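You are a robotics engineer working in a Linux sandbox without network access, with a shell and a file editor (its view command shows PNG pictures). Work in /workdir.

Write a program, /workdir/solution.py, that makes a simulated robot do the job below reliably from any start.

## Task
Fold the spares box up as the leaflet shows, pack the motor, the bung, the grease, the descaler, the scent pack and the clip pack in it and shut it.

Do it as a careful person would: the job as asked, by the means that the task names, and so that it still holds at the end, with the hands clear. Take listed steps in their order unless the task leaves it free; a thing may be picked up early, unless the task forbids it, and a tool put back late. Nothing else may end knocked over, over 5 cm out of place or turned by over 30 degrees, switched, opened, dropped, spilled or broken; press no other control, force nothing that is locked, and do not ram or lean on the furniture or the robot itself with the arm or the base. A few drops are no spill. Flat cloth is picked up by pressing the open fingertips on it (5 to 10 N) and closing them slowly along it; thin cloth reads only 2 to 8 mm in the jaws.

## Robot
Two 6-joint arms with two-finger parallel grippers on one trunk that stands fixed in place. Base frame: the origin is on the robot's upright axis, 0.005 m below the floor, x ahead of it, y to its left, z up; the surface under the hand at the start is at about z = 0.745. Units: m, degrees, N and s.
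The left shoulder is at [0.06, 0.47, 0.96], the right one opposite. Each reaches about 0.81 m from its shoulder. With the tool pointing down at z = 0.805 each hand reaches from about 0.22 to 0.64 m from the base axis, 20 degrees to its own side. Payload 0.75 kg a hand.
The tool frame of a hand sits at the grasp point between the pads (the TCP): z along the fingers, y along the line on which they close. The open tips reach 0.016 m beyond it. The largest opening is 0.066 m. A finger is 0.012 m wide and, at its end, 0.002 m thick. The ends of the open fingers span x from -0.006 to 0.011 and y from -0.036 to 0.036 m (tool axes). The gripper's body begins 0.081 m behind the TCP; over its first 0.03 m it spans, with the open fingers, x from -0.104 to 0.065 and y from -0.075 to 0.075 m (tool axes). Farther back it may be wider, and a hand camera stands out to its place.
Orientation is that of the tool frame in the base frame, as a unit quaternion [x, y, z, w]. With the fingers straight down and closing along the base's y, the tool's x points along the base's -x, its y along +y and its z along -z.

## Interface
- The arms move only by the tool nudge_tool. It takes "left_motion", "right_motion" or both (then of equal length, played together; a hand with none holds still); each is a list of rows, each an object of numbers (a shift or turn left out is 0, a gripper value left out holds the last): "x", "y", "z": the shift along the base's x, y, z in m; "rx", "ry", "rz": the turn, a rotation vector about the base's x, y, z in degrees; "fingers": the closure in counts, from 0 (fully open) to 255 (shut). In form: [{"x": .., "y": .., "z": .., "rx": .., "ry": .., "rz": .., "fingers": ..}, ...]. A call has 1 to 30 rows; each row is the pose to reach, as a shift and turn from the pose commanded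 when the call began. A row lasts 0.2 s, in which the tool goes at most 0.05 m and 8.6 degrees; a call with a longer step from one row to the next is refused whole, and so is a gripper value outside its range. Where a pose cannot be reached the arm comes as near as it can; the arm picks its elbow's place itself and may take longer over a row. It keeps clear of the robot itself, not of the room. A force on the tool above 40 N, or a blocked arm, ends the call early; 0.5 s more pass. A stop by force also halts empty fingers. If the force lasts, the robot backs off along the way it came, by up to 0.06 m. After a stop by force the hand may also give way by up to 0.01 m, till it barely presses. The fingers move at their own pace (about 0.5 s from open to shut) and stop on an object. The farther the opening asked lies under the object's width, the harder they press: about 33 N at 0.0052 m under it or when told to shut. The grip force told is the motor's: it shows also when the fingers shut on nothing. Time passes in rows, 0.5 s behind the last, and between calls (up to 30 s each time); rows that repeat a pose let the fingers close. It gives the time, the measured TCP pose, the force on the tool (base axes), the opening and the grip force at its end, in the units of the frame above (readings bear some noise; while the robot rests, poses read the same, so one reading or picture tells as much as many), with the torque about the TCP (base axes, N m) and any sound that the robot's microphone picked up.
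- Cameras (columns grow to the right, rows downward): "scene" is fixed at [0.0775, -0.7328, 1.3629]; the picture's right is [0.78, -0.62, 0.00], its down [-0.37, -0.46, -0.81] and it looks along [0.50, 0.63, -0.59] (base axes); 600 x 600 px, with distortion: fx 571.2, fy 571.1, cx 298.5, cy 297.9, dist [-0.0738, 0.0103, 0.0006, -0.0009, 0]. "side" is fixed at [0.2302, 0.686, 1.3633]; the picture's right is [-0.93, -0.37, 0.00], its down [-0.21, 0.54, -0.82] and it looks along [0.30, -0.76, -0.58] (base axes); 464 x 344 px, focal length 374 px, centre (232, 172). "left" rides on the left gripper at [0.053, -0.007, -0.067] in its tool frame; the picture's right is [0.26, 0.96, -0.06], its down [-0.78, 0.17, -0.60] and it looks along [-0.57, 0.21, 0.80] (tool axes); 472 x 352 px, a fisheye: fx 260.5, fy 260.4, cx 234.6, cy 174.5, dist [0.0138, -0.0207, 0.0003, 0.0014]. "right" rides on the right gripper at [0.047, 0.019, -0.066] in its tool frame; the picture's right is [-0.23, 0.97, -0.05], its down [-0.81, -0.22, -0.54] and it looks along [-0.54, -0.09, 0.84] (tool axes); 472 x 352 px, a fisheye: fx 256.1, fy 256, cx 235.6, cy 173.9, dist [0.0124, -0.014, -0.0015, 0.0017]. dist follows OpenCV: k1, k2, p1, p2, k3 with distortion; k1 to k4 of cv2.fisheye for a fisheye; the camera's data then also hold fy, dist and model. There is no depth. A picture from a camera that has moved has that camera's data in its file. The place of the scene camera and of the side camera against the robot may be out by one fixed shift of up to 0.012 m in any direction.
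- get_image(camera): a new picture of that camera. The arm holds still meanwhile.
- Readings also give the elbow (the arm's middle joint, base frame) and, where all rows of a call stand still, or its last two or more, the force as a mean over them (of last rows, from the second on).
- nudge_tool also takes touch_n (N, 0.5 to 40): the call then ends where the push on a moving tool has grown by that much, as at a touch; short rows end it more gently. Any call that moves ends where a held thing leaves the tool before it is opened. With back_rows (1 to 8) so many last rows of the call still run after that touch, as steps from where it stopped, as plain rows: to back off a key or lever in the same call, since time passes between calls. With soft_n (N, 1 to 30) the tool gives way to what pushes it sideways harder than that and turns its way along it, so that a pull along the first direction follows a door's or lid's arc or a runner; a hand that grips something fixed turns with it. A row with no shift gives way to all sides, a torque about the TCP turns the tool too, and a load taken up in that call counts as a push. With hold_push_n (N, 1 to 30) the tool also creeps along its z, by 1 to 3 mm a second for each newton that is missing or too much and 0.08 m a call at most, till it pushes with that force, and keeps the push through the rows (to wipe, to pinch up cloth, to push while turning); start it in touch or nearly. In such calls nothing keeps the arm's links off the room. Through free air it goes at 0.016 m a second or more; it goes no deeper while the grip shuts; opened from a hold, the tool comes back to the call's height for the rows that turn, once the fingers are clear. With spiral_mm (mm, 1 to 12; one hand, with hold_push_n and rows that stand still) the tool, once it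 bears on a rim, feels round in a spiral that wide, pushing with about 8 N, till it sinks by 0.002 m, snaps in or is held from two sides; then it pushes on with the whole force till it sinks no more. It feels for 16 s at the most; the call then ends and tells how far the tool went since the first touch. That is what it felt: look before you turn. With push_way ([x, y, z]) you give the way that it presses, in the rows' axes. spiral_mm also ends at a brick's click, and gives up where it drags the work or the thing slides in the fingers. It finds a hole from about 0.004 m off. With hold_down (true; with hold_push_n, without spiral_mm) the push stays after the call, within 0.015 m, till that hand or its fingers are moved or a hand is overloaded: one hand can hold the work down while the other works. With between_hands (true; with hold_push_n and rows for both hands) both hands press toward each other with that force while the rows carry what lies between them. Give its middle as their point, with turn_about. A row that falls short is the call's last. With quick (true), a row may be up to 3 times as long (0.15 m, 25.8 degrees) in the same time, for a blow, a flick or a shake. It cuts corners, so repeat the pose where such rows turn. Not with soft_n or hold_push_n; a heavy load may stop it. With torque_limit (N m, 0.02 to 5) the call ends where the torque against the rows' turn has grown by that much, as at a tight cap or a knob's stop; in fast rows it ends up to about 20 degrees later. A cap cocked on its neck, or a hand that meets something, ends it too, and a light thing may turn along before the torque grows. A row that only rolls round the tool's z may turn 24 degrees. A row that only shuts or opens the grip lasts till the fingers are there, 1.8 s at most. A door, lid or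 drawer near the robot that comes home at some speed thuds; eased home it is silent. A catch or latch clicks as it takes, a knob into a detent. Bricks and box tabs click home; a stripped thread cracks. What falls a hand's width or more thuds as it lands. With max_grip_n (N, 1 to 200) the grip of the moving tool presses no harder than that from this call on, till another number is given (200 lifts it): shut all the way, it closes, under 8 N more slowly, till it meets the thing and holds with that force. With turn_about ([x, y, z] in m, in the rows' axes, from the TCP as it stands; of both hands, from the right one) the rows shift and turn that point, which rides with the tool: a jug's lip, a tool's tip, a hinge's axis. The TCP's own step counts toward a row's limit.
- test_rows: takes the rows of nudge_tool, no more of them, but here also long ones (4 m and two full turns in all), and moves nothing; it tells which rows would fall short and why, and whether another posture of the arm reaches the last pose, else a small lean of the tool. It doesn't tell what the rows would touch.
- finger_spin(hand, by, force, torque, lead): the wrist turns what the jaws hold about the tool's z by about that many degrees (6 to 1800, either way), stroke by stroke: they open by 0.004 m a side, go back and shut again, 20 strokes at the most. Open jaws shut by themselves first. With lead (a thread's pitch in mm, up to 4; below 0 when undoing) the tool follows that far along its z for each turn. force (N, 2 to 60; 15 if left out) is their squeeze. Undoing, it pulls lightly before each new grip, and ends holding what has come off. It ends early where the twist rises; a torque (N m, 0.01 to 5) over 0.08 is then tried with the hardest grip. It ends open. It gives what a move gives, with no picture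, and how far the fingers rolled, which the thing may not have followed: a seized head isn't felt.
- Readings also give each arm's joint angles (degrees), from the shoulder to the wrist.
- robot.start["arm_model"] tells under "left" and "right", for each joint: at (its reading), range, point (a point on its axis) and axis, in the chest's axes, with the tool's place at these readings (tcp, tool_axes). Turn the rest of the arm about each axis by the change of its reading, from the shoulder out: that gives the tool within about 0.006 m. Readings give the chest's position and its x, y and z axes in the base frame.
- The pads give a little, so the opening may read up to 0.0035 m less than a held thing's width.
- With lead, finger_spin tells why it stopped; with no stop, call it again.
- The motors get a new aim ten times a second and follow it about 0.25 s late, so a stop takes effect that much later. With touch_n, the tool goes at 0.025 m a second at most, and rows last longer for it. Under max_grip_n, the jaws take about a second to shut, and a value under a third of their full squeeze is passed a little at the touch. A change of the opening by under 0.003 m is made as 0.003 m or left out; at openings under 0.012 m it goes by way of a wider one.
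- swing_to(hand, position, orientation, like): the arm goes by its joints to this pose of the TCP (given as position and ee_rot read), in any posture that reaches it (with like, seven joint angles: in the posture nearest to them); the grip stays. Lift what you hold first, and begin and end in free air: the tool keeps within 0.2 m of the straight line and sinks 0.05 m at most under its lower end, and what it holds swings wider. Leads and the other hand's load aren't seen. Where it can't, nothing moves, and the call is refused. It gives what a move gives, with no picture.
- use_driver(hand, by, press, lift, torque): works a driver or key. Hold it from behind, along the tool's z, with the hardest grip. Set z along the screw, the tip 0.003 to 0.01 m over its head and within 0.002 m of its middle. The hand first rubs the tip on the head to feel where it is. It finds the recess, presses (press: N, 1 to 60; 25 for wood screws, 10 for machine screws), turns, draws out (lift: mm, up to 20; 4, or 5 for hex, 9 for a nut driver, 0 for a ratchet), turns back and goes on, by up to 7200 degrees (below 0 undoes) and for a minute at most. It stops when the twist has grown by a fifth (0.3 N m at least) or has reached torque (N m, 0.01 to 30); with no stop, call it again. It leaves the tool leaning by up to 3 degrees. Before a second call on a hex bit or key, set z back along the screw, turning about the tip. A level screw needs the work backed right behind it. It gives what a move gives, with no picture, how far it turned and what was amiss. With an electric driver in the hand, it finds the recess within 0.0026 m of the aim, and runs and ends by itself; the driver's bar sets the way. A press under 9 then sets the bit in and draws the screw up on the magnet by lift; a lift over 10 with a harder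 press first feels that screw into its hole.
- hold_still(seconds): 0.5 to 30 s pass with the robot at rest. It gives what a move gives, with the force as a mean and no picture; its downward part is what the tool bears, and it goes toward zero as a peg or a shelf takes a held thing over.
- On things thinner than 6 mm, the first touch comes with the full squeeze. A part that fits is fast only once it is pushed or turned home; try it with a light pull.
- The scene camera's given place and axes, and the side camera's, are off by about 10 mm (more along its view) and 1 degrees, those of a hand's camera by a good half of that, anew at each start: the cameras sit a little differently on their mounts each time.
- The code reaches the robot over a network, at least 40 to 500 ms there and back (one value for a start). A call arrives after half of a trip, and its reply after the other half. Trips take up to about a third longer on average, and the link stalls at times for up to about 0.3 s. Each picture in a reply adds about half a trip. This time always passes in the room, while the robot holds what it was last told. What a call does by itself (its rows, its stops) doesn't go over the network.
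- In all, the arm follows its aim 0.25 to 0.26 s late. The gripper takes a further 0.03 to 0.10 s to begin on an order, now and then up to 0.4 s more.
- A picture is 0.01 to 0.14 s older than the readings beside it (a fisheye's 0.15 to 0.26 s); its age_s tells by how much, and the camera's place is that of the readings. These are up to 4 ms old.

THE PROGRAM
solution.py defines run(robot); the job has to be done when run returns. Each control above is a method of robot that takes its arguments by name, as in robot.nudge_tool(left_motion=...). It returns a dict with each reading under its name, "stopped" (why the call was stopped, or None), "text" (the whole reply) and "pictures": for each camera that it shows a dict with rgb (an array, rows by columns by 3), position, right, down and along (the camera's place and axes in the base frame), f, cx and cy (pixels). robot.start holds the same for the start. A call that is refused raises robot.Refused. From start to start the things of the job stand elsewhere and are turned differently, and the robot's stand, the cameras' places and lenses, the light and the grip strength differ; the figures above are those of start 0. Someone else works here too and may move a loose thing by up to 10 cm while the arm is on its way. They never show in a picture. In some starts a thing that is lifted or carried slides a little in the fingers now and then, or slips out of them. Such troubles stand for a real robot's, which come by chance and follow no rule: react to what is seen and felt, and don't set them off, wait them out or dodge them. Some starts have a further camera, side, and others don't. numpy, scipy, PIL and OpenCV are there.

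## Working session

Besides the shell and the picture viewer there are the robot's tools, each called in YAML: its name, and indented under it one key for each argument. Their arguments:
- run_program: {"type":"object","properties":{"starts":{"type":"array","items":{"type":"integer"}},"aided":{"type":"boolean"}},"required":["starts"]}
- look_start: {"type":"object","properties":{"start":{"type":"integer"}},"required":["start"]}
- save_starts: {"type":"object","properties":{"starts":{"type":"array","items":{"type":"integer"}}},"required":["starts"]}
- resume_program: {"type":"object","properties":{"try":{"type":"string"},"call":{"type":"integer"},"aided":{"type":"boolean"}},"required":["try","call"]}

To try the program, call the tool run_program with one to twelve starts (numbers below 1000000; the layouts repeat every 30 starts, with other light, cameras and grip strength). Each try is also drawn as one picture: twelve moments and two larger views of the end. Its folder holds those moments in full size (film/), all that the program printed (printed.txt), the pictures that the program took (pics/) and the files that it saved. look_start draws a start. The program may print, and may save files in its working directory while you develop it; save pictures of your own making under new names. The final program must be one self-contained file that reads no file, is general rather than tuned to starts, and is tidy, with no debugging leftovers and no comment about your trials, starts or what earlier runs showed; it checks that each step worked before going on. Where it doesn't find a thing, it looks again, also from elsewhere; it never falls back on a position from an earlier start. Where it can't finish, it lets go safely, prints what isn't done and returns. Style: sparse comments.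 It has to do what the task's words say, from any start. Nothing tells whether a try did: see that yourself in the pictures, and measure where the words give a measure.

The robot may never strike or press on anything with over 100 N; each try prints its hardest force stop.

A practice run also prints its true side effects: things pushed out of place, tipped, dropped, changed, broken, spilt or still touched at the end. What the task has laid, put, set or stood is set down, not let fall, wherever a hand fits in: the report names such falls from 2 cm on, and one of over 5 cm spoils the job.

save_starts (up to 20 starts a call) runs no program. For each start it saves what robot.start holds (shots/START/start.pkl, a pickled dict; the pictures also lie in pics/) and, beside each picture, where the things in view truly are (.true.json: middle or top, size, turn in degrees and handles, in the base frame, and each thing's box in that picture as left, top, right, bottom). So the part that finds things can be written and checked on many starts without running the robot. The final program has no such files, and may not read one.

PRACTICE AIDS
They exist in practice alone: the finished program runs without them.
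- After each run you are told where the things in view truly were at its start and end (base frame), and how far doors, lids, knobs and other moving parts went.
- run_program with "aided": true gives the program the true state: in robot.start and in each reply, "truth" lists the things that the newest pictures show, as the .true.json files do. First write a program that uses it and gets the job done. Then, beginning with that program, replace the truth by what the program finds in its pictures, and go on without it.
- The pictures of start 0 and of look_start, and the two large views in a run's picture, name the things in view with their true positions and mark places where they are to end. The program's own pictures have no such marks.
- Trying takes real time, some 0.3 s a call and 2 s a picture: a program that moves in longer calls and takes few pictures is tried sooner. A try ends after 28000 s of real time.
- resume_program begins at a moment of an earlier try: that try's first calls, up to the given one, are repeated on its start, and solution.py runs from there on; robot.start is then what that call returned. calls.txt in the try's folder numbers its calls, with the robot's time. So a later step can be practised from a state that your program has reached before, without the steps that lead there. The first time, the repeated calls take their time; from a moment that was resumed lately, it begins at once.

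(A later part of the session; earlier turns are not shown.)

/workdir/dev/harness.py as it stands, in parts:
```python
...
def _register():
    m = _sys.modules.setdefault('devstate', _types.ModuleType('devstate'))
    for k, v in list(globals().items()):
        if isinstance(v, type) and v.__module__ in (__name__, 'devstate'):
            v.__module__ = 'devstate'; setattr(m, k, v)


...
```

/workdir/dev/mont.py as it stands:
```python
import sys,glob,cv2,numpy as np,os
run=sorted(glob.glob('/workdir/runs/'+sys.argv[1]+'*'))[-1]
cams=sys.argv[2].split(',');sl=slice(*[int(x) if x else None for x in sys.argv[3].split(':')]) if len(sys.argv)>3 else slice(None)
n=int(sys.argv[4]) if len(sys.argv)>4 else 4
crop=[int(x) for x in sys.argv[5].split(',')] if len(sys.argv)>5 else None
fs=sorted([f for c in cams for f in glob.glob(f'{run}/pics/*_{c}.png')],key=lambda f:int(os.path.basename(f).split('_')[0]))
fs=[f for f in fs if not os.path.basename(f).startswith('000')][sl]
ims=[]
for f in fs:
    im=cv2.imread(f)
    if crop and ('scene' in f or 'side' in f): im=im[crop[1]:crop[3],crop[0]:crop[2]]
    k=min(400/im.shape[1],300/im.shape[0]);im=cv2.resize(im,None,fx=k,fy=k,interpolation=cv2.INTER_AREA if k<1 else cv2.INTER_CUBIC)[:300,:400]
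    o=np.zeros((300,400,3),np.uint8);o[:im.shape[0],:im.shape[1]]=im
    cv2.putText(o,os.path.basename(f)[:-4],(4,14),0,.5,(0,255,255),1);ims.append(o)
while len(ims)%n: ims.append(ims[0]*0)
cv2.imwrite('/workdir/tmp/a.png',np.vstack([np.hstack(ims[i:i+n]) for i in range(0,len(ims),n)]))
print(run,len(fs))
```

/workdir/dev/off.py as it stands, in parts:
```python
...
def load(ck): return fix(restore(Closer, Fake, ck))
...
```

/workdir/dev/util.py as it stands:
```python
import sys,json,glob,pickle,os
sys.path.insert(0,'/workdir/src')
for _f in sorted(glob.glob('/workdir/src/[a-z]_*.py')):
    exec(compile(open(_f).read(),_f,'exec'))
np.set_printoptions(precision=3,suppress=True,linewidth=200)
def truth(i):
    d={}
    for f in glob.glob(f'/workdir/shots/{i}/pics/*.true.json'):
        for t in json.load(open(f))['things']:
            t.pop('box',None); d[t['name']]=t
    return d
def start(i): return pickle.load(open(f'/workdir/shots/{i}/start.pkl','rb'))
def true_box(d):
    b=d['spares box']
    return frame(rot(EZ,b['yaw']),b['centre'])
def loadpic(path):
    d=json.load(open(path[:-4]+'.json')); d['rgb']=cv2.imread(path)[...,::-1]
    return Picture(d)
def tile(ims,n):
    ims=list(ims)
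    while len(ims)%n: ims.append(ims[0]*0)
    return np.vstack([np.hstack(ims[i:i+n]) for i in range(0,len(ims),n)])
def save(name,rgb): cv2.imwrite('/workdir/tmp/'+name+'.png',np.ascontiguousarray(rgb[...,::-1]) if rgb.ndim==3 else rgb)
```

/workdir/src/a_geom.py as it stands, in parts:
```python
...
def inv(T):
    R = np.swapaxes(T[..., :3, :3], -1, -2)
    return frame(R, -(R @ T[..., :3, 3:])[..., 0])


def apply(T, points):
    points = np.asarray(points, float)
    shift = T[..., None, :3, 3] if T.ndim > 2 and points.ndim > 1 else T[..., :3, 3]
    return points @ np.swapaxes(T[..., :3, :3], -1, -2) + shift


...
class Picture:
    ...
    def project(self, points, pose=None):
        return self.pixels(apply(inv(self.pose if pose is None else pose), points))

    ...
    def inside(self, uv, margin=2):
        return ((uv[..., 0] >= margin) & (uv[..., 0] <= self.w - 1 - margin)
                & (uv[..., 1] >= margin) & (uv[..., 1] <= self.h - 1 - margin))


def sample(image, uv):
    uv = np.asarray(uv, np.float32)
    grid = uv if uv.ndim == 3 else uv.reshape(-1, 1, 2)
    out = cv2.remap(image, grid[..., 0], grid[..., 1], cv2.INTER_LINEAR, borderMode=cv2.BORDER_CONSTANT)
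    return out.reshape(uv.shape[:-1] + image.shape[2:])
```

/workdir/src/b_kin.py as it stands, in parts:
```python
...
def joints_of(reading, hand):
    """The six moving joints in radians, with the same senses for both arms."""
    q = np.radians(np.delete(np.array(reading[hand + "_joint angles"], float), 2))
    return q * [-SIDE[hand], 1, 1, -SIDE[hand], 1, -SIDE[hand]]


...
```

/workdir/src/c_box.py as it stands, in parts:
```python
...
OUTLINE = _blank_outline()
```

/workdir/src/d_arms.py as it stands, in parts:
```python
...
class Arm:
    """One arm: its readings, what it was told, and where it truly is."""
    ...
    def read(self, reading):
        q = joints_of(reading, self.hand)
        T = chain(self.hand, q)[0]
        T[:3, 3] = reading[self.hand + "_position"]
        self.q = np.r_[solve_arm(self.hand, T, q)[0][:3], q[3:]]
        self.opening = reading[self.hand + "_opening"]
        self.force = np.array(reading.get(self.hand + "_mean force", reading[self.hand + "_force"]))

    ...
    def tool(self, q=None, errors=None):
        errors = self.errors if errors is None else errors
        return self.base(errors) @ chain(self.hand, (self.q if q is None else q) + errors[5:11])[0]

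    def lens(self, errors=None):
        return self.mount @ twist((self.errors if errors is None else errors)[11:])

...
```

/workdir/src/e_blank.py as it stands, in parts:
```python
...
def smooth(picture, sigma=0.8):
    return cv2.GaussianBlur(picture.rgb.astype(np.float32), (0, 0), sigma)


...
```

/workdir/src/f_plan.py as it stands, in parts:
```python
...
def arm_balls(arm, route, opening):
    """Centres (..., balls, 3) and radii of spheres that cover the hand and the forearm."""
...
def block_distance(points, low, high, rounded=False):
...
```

```bash
cd /workdir && cat > /tmp/t.py <<'E'
exec(open('/workdir/dev/util.py').read())
s=start(21)
res=[]
for f in sorted(glob.glob('/workdir/runs/*/log.pkl')):
    log=pickle.load(open(f,'rb'))
    for i,(n,kw,r) in enumerate(log):
        if n=='nudge_tool' and 'text' in r:
            for h in ('left','right'):
                if h+'_motion' in kw:
                    a=Arm(h,s); q=joints_of(r,h); c,rad=arm_balls(a,q,r[h+'_opening'])
                    d=block_distance(c,np.array([-1,-1,0]),np.array([0.18,1,0.85]))-rad
                    k=d.argmin()
                    res.append((d.min(),f.split('/')[-2],i,h,'body' in r['text'],k,c[k],rad[k]))
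res.sort(key=lambda r:r[0])
for r in res[:14]+[r for r in res[14:] if r[4]]: print(round(r[0],3),*r[1:])
E
python3 /tmp/t.py; python3 dev/mont.py 053_start16 left 0:12 4
```

```text
-0.004 008_start21 1 right True 45 [ 0.189 -0.077  0.833] 0.013000000000000001
-0.004 008_start21 2 right False 45 [ 0.189 -0.076  0.833] 0.013000000000000001
-0.004 021_start21 14 right False 37 [ 0.192 -0.134  0.794] 0.016
-0.003 021_start21 17 right True 37 [ 0.193 -0.133  0.795] 0.016
-0.002 019_start21 25 right False 43 [0.194 0.012 0.843] 0.016
-0.002 019_start21 24 right False 43 [0.194 0.012 0.845] 0.016
0.001 016_start21 30 right False 43 [0.197 0.033 0.845] 0.016
0.001 019_start21 23 right False 43 [0.195 0.012 0.858] 0.016
0.002 016_start21 29 right False 43 [0.198 0.034 0.848] 0.016
0.002 019_start21 22 right False 37 [0.197 0.029 0.855] 0.016
0.002 024_start21 6 right False 37 [ 0.198 -0.134  0.778] 0.016
0.002 021_start21 6 right False 37 [ 0.198 -0.133  0.778] 0.016
0.003 016_start21 27 right False 43 [0.197 0.034 0.859] 0.016
0.004 010_start21 4 right False 37 [ 0.2   -0.083  0.801] 0.016
0.006 033_start21 18 left True 47 [ 0.197 -0.14   0.87 ] 0.02
/workdir/runs/053_start16 12
```

View /workdir/tmp/a.png

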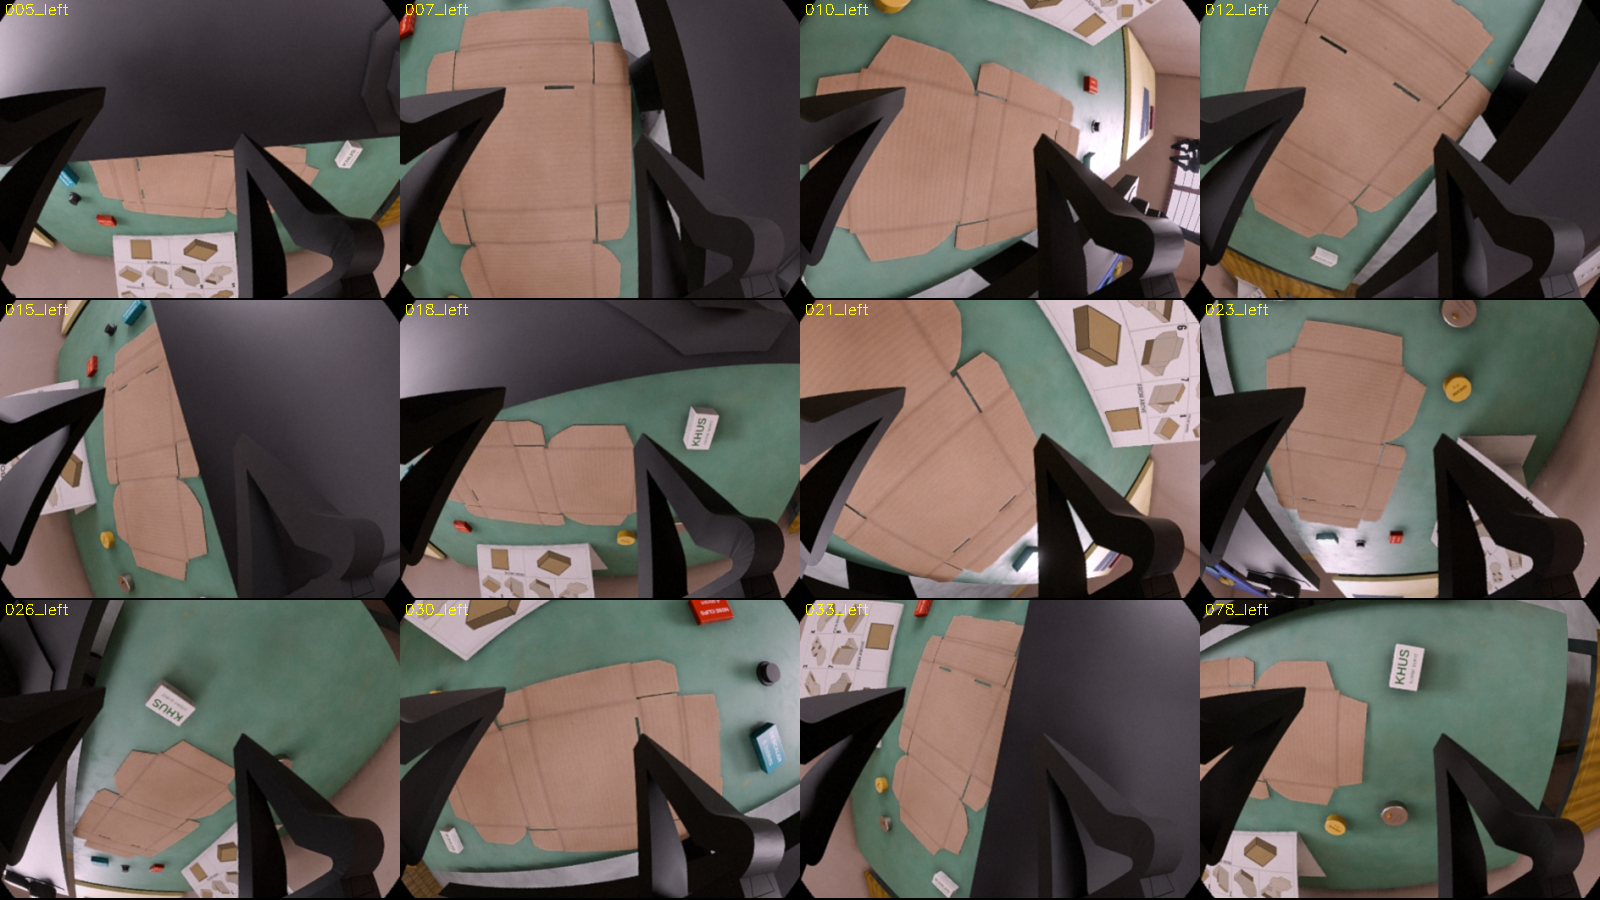

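```bash
cd /workdir && cat >> dev/off.py <<'E'
def looks(run):
    _register()
    return [dict(_pk.load(open(f,'rb')),n=int(f[-8:-4])) for f in sorted(glob.glob(f'/workdir/runs/{run}/look_*.pkl'))]
E
cat > /tmp/t.py <<'E'
exec(open('/workdir/dev/off.py').read())
ims=[]
for st in (1,5,7,25):
    L=looks(f'053_start{st}')
    ims+=[cv2.resize(l['picture'].rgb,(354,264),interpolation=cv2.INTER_AREA) for l in (L[-6],L[-5],L[-4],L[-3],L[-2])]
save('a',tile(ims,5))
E
python3 /tmp/t.py
```

```text
(no output)
```

View /workdir/tmp/a.png

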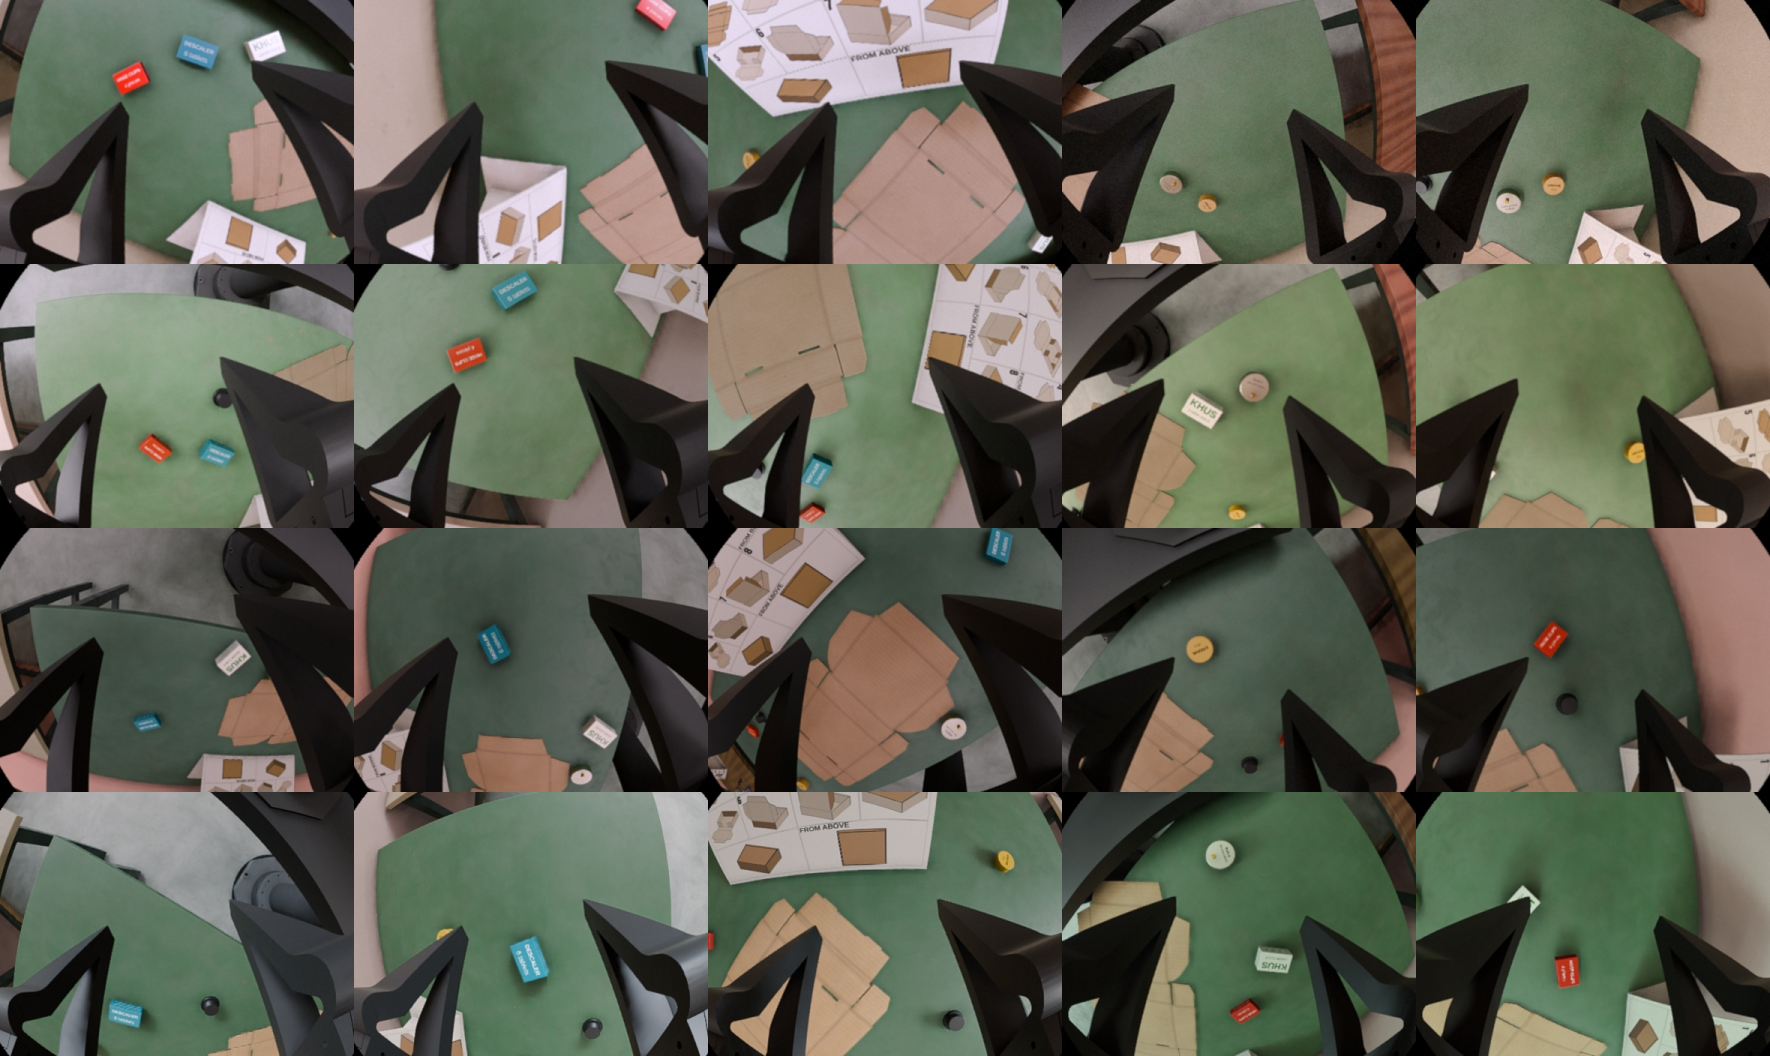

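```bash
cd /workdir && cat > /tmp/t.py <<'E'
exec(open('/workdir/dev/off.py').read())
np.set_printoptions(precision=2)
def lc(c):
    c=np.log(np.asarray(c,float)+4); return np.stack([c[...,0]-c[...,1],c[...,2]-c[...,1],c.mean(-1)],-1)
for st in (1,5,7,16,25):
    Ls=looks(f'053_start{st}'); sc=Ls[-1]['scene']; arms=Ls[-1]['arms']; tr=Ls[-1]['all']
    G=sc.box@inv(true_box(tr))
    for h in ('left','right'):
        C,T,I=[],[],{}
        for l in Ls:
            p=l['picture']
            if p.arm.hand!=h: continue
            p.pose=arms[h].tool(p.q)@arms[h].lens(); im=smooth(p)
            for out,d in ((C,-0.012),(T,0.015)):
                P=apply(sc.box,OUTLINE[0]+d*OUTLINE[1]); P=P[P[:,0]>0.36]; uv=p.project(P); c=sample(im,uv[p.inside(uv,20)&((uv[:,1]<100)|(abs(uv[:,0]-240)<60))]) if (p.inside(uv,20)&((uv[:,1]<100)|(abs(uv[:,0]-240)<60))).sum()>15 else None
                if c is not None: out.append(np.median(lc(c),0))
            for k in ('motor','bung','grease','descaler','scent pack','clip pack'):
                t=tr[k]; P=apply(G,np.array(t['centre'])+np.random.uniform(-1,1,(60,3))*[.01,.01,.005]); uv=p.project(P)
                if (p.inside(uv,20)&((uv[:,1]<90)|(abs(uv[:,0]-240)<40))).all() and np.linalg.norm(P[0]-p.pose[:3,3])<0.5: I.setdefault(k,[]).append(np.median(lc(sample(im,uv)),0))
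        c=np.median(C,0)
        print(st,h[0],'card',c,np.std(C,0),'table',np.median(T,0)-c,np.std(T,0),*[k[:2]+str(np.median(v,0)-c) for k,v in sorted(I.items())])
E
python3 /tmp/t.py | sed 's/  */ /g; s/0\././g'
```

```text
1 l card [ .21 -.12 5.04] [.02 .01 .08] table [-.34 -.12 -.36] [.03 .04 .09] de[-.27 .17 -.01] gr[ .04 -.17 -.09] mo[-.11 .06 -.02] sc[-.15 .1 .35]
1 r card [ .2 -.07 5.03] [.02 .01 .06] table [-.41 -.12 -.38] [.02 .02 .06] de[-.61 .26 -.1 ] sc[-.18 .13 .47]
5 l card [ .18 -.25 4.97] [.01 .01 .04] table [-.29 -.08 -.07] [.03 .03 .05] bu[-.11 .19 -.29] gr[ .05 -.45 .02] mo[-.02 .11 .03]
5 r card [ .15 -.17 4.92] [.01 .01 .04] table [-.32 -.08 -.1 ] [.01 .01 .04] bu[-.05 .2 -1.01] cl[ .65 -.17 -.2 ] de[-.64 .23 -.1 ] sc[-.1 .17 .34]
7 l card [ .24 -.21 4.86] [.01 .01 .05] table [-.41 .03 -.38] [.01 .01 .04] bu[-.15 .19 -1.26] cl[ .77 -.31 -.52] gr[-.1 .05 .24] mo[-.05 -.06 -.26] sc[-.24 .11 .32]
7 r card [ .31 -.22 4.76] [.01 .01 .04] table [-.47 .07 -.47] [.02 .01 .06] bu[-.19 .24 -1.35] de[-.93 .35 -.02] gr[ .01 -.62 -.05] mo[-.21 .2 .47] sc[-.22 .22 .49]
16 l card [ .26 -.13 4.9 ] [.02 .01 .04] table [-.46 .03 -.15] [.07 .02 .07] mo[ .09 -.07 -.37] sc[-.2 .13 .36]
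16 r card [ .16 -.21 4.92] [.02 .01 .05] table [-.5 -.01 -.22] [.02 .02 .08] bu[-.15 .21 -.84] cl[ .86 -.15 -.57] de[-.61 .23 -.19] gr[ .03 -.52 -.03]
25 l card [ .06 -.24 5.07] [.01 .01 .04] table [-.41 -.07 -.41] [.06 .05 .13] bu[-.17 .18 -1.26] cl[ .75 -.01 -.48] mo[-.06 .05 -.04]
25 r card [ .19 -.22 5.02] [.01 .01 .06] table [-.47 -.04 -.49] [.03 .02 .08] cl[ 1.02 -.41 -.91] de[-.66 .31 .05] gr[-. -.7 -.29]
```

```bash
cd /workdir && cat > /tmp/t.py <<'E'
exec(open('/workdir/dev/off.py').read())
ims=[]
for st in (1,5,7,16,25):
    Ls=looks(f'053_start{st}'); sc=Ls[-1]['scene']; arms=Ls[-1]['arms']; tr=Ls[-1]['all']
    G=sc.box@inv(true_box(tr))
    print(st,*[(k,tr[k]['size']) for k in ('motor','bung','grease')])
    for k,n in (('motor',3),('bung',2),('grease',1),('descaler',1),('scent pack',2),('clip pack',1)):
        o=[]
        for l in Ls:
            p=l['picture']; h=p.arm.hand; p.pose=arms[h].tool(p.q)@arms[h].lens()
            P=apply(G,tr[k]['centre']); uv=p.project(P)
            if p.inside(uv,25) and (uv[1]<85 or abs(uv[0]-240)<50): o.append((np.linalg.norm(P-p.pose[:3,3]),uv,p))
        o.sort(key=lambda a:a[0])
        for d,uv,p in (o*3)[:n]:
            r=int(260*0.05/d); ims.append(cv2.resize(cv2.getRectSubPix(p.rgb,(2*r,2*r),tuple(uv)),(150,150),interpolation=cv2.INTER_CUBIC))
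        if not o: ims+=[np.zeros((150,150,3),np.uint8)]*n
save('a',tile(ims,10))
import collections
S=collections.defaultdict(list)
for i in range(30):
    for k,t in truth(i).items():
        if not k.startswith('spares'): S[k].append(t['size'])
for k,v in S.items(): v=np.array(v)*1000; print(k,v.mean(0),v.std(0),(v/v.mean(0)/(v/v.mean(0)).mean(1,keepdims=True)).std(0)*100)
E
python3 /tmp/t.py
```

```text
1 ('motor', [0.05, 0.05, 0.029]) ('bung', [0.038, 0.038, 0.022]) ('grease', [0.041, 0.041, 0.022])
5 ('motor', [0.05, 0.05, 0.029]) ('bung', [0.038, 0.038, 0.022]) ('grease', [0.041, 0.041, 0.021])
7 ('motor', [0.049, 0.049, 0.032]) ('bung', [0.038, 0.038, 0.022]) ('grease', [0.042, 0.042, 0.023])
16 ('motor', [0.05, 0.05, 0.029]) ('bung', [0.038, 0.038, 0.022]) ('grease', [0.042, 0.042, 0.021])
25 ('motor', [0.046, 0.046, 0.029]) ('bung', [0.038, 0.038, 0.022]) ('grease', [0.041, 0.041, 0.023])
motor [47.9 47.9 29.9] [2.2 2.2 1.3] [2.3 2.3 4.6]
bung [38. 38. 22.] [0. 0. 0.] [0. 0. 0.]
grease [42.9 42.9 22.6] [2. 2. 1.] [2.1 2.1 4.2]
descaler [62.5 40.4 21.9] [2.8 1.8 1.1] [2.  2.2 4.1]
scent pack [58.6 36.3 25.6] [2.9 1.9 1.4] [2.3 2.5 4.8]
clip pack [52.2 36.2 17.7] [2.4 1.6 0.8] [2.4 2.2 4.6]
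```

View /workdir/tmp/a.png

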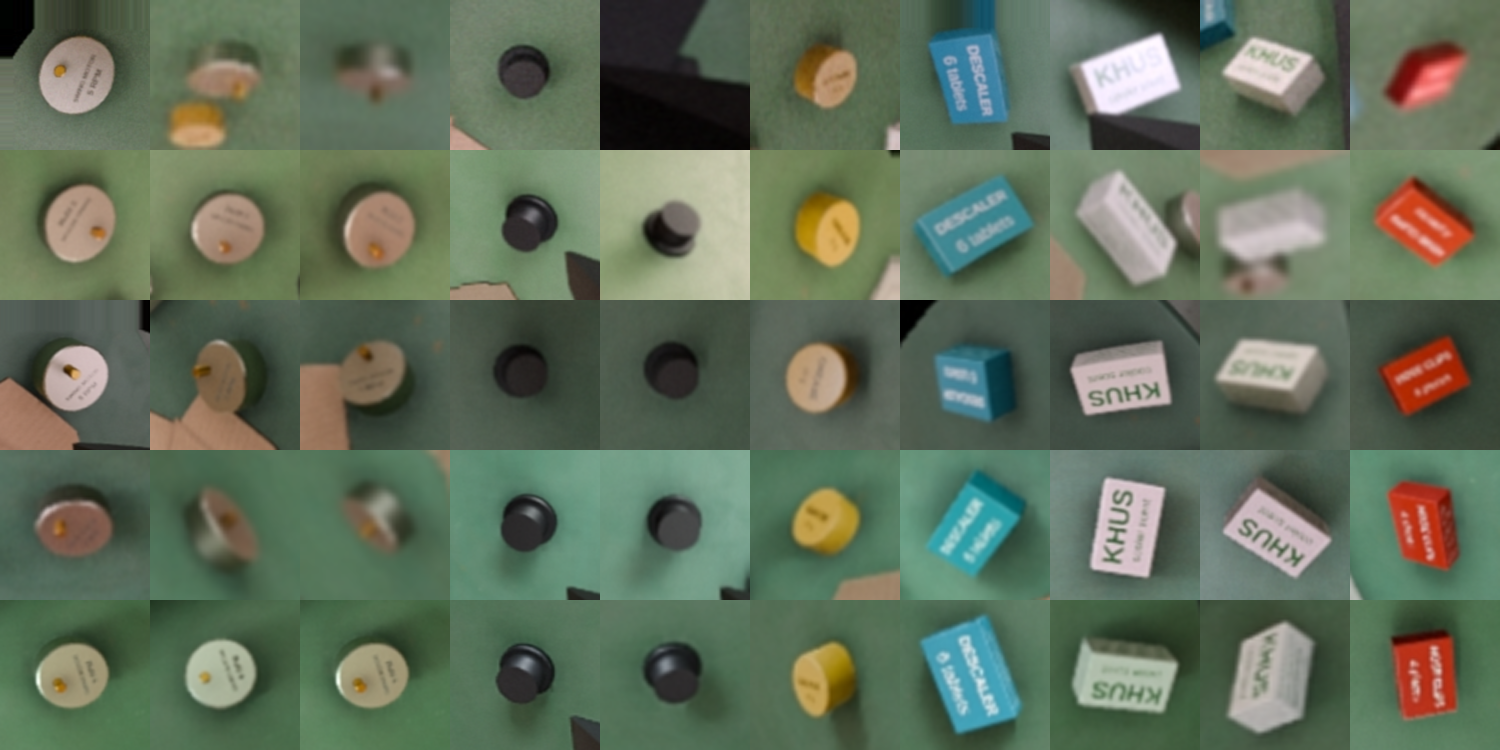

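```bash
cd /workdir && cat > /tmp/t.py <<'E'
exec(open('/workdir/dev/off.py').read())
def tints(rgb):
    c=np.log(rgb+4); return np.stack([c[...,0]-c[...,1],c[...,2]-c[...,1],c.mean(-1)],-1)
ims=[];masks=[]
for st in (1,5,7,16,25):
    Ls=looks(f'053_start{st}'); sc=Ls[-1]['scene']; arms=Ls[-1]['arms']; tr=Ls[-1]['all']
    ref={}
    for h in arms:
        ps=[l['picture'] for l in Ls if l['picture'].arm.hand==h]; C,T=[],[]
        for p in ps:
            p.pose=arms[h].tool(p.q)@arms[h].lens(); p.t=tints(smooth(p))
            for out,d in ((C,-0.012),(T,0.015)):
                P=apply(sc.box,OUTLINE[0]+d*OUTLINE[1]); uv=p.project(P[P[:,0]>0.36]); out+=list(sample(p.t,uv)[p.inside(uv,20)&(sample(p.t,uv)[:,2]>4)])
        c,t=np.median(C,0),np.median(T,0)
        lum=np.sort([p.t[...,2] for p in ps],0)
        near=np.array([(np.minimum(np.linalg.norm((p.t-c)*[1,1,.2],axis=-1),np.linalg.norm((p.t-t)*[1,1,.15],axis=-1))<0.1) for p in ps]).sum(0)
        masks+=[np.dstack([np.clip(near*60,0,255),np.clip(np.exp(lum[-3]-c[2])*255,0,255),np.clip(np.exp(lum[len(ps)//2]-c[2])*255,0,255)]).astype(np.uint8)[::2,::2]]
        ref[h]=c,t,cv2.erode((near>0).astype(np.uint8),np.ones((7,7),np.uint8)).astype(np.float32)
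    cell=0.004; Y,X=np.meshgrid(np.arange(0.75,-0.75,-cell),np.arange(1.0,0.15,-cell)); row=[]
    for z in (0,0.015):
        g=np.stack([X,Y,X*0+sc.table+z],-1); W=1e-6;F=0;A=0
        for l in Ls:
            p=l['picture']; c,t,free=ref[p.arm.hand]; uv=p.project(g); d=p.pose[:3,3]-g; r=np.linalg.norm(d,axis=-1)
            w=(sample(free,uv)>0.99)*(d[...,2]/r)**2/r**2*(g[...,0]+d[...,0]*(0.85-g[...,2])/d[...,2]>0.185)
            v=sample(p.t,uv); W=W+w; F=F+w*np.clip(np.linalg.norm((v-t)*[1,1,.2],axis=-1)/0.15-0.7,0,1); A=A+w[...,None]*sample(p.rgb,uv)
        row+=[np.repeat((F/W*255)[...,None],3,2)]+([A/W[...,None]] if z else [])
    ims+=[r.astype(np.uint8) for r in row]
a=tile(ims,3); m=tile(masks,2); m=cv2.resize(m,(int(m.shape[1]*a.shape[0]/m.shape[0]),a.shape[0]))
save('a',np.hstack([a,m]))
E
time python3 /tmp/t.py
```

```text
real	0m6.144s
user	0m5.941s
sys	0m0.150s
```

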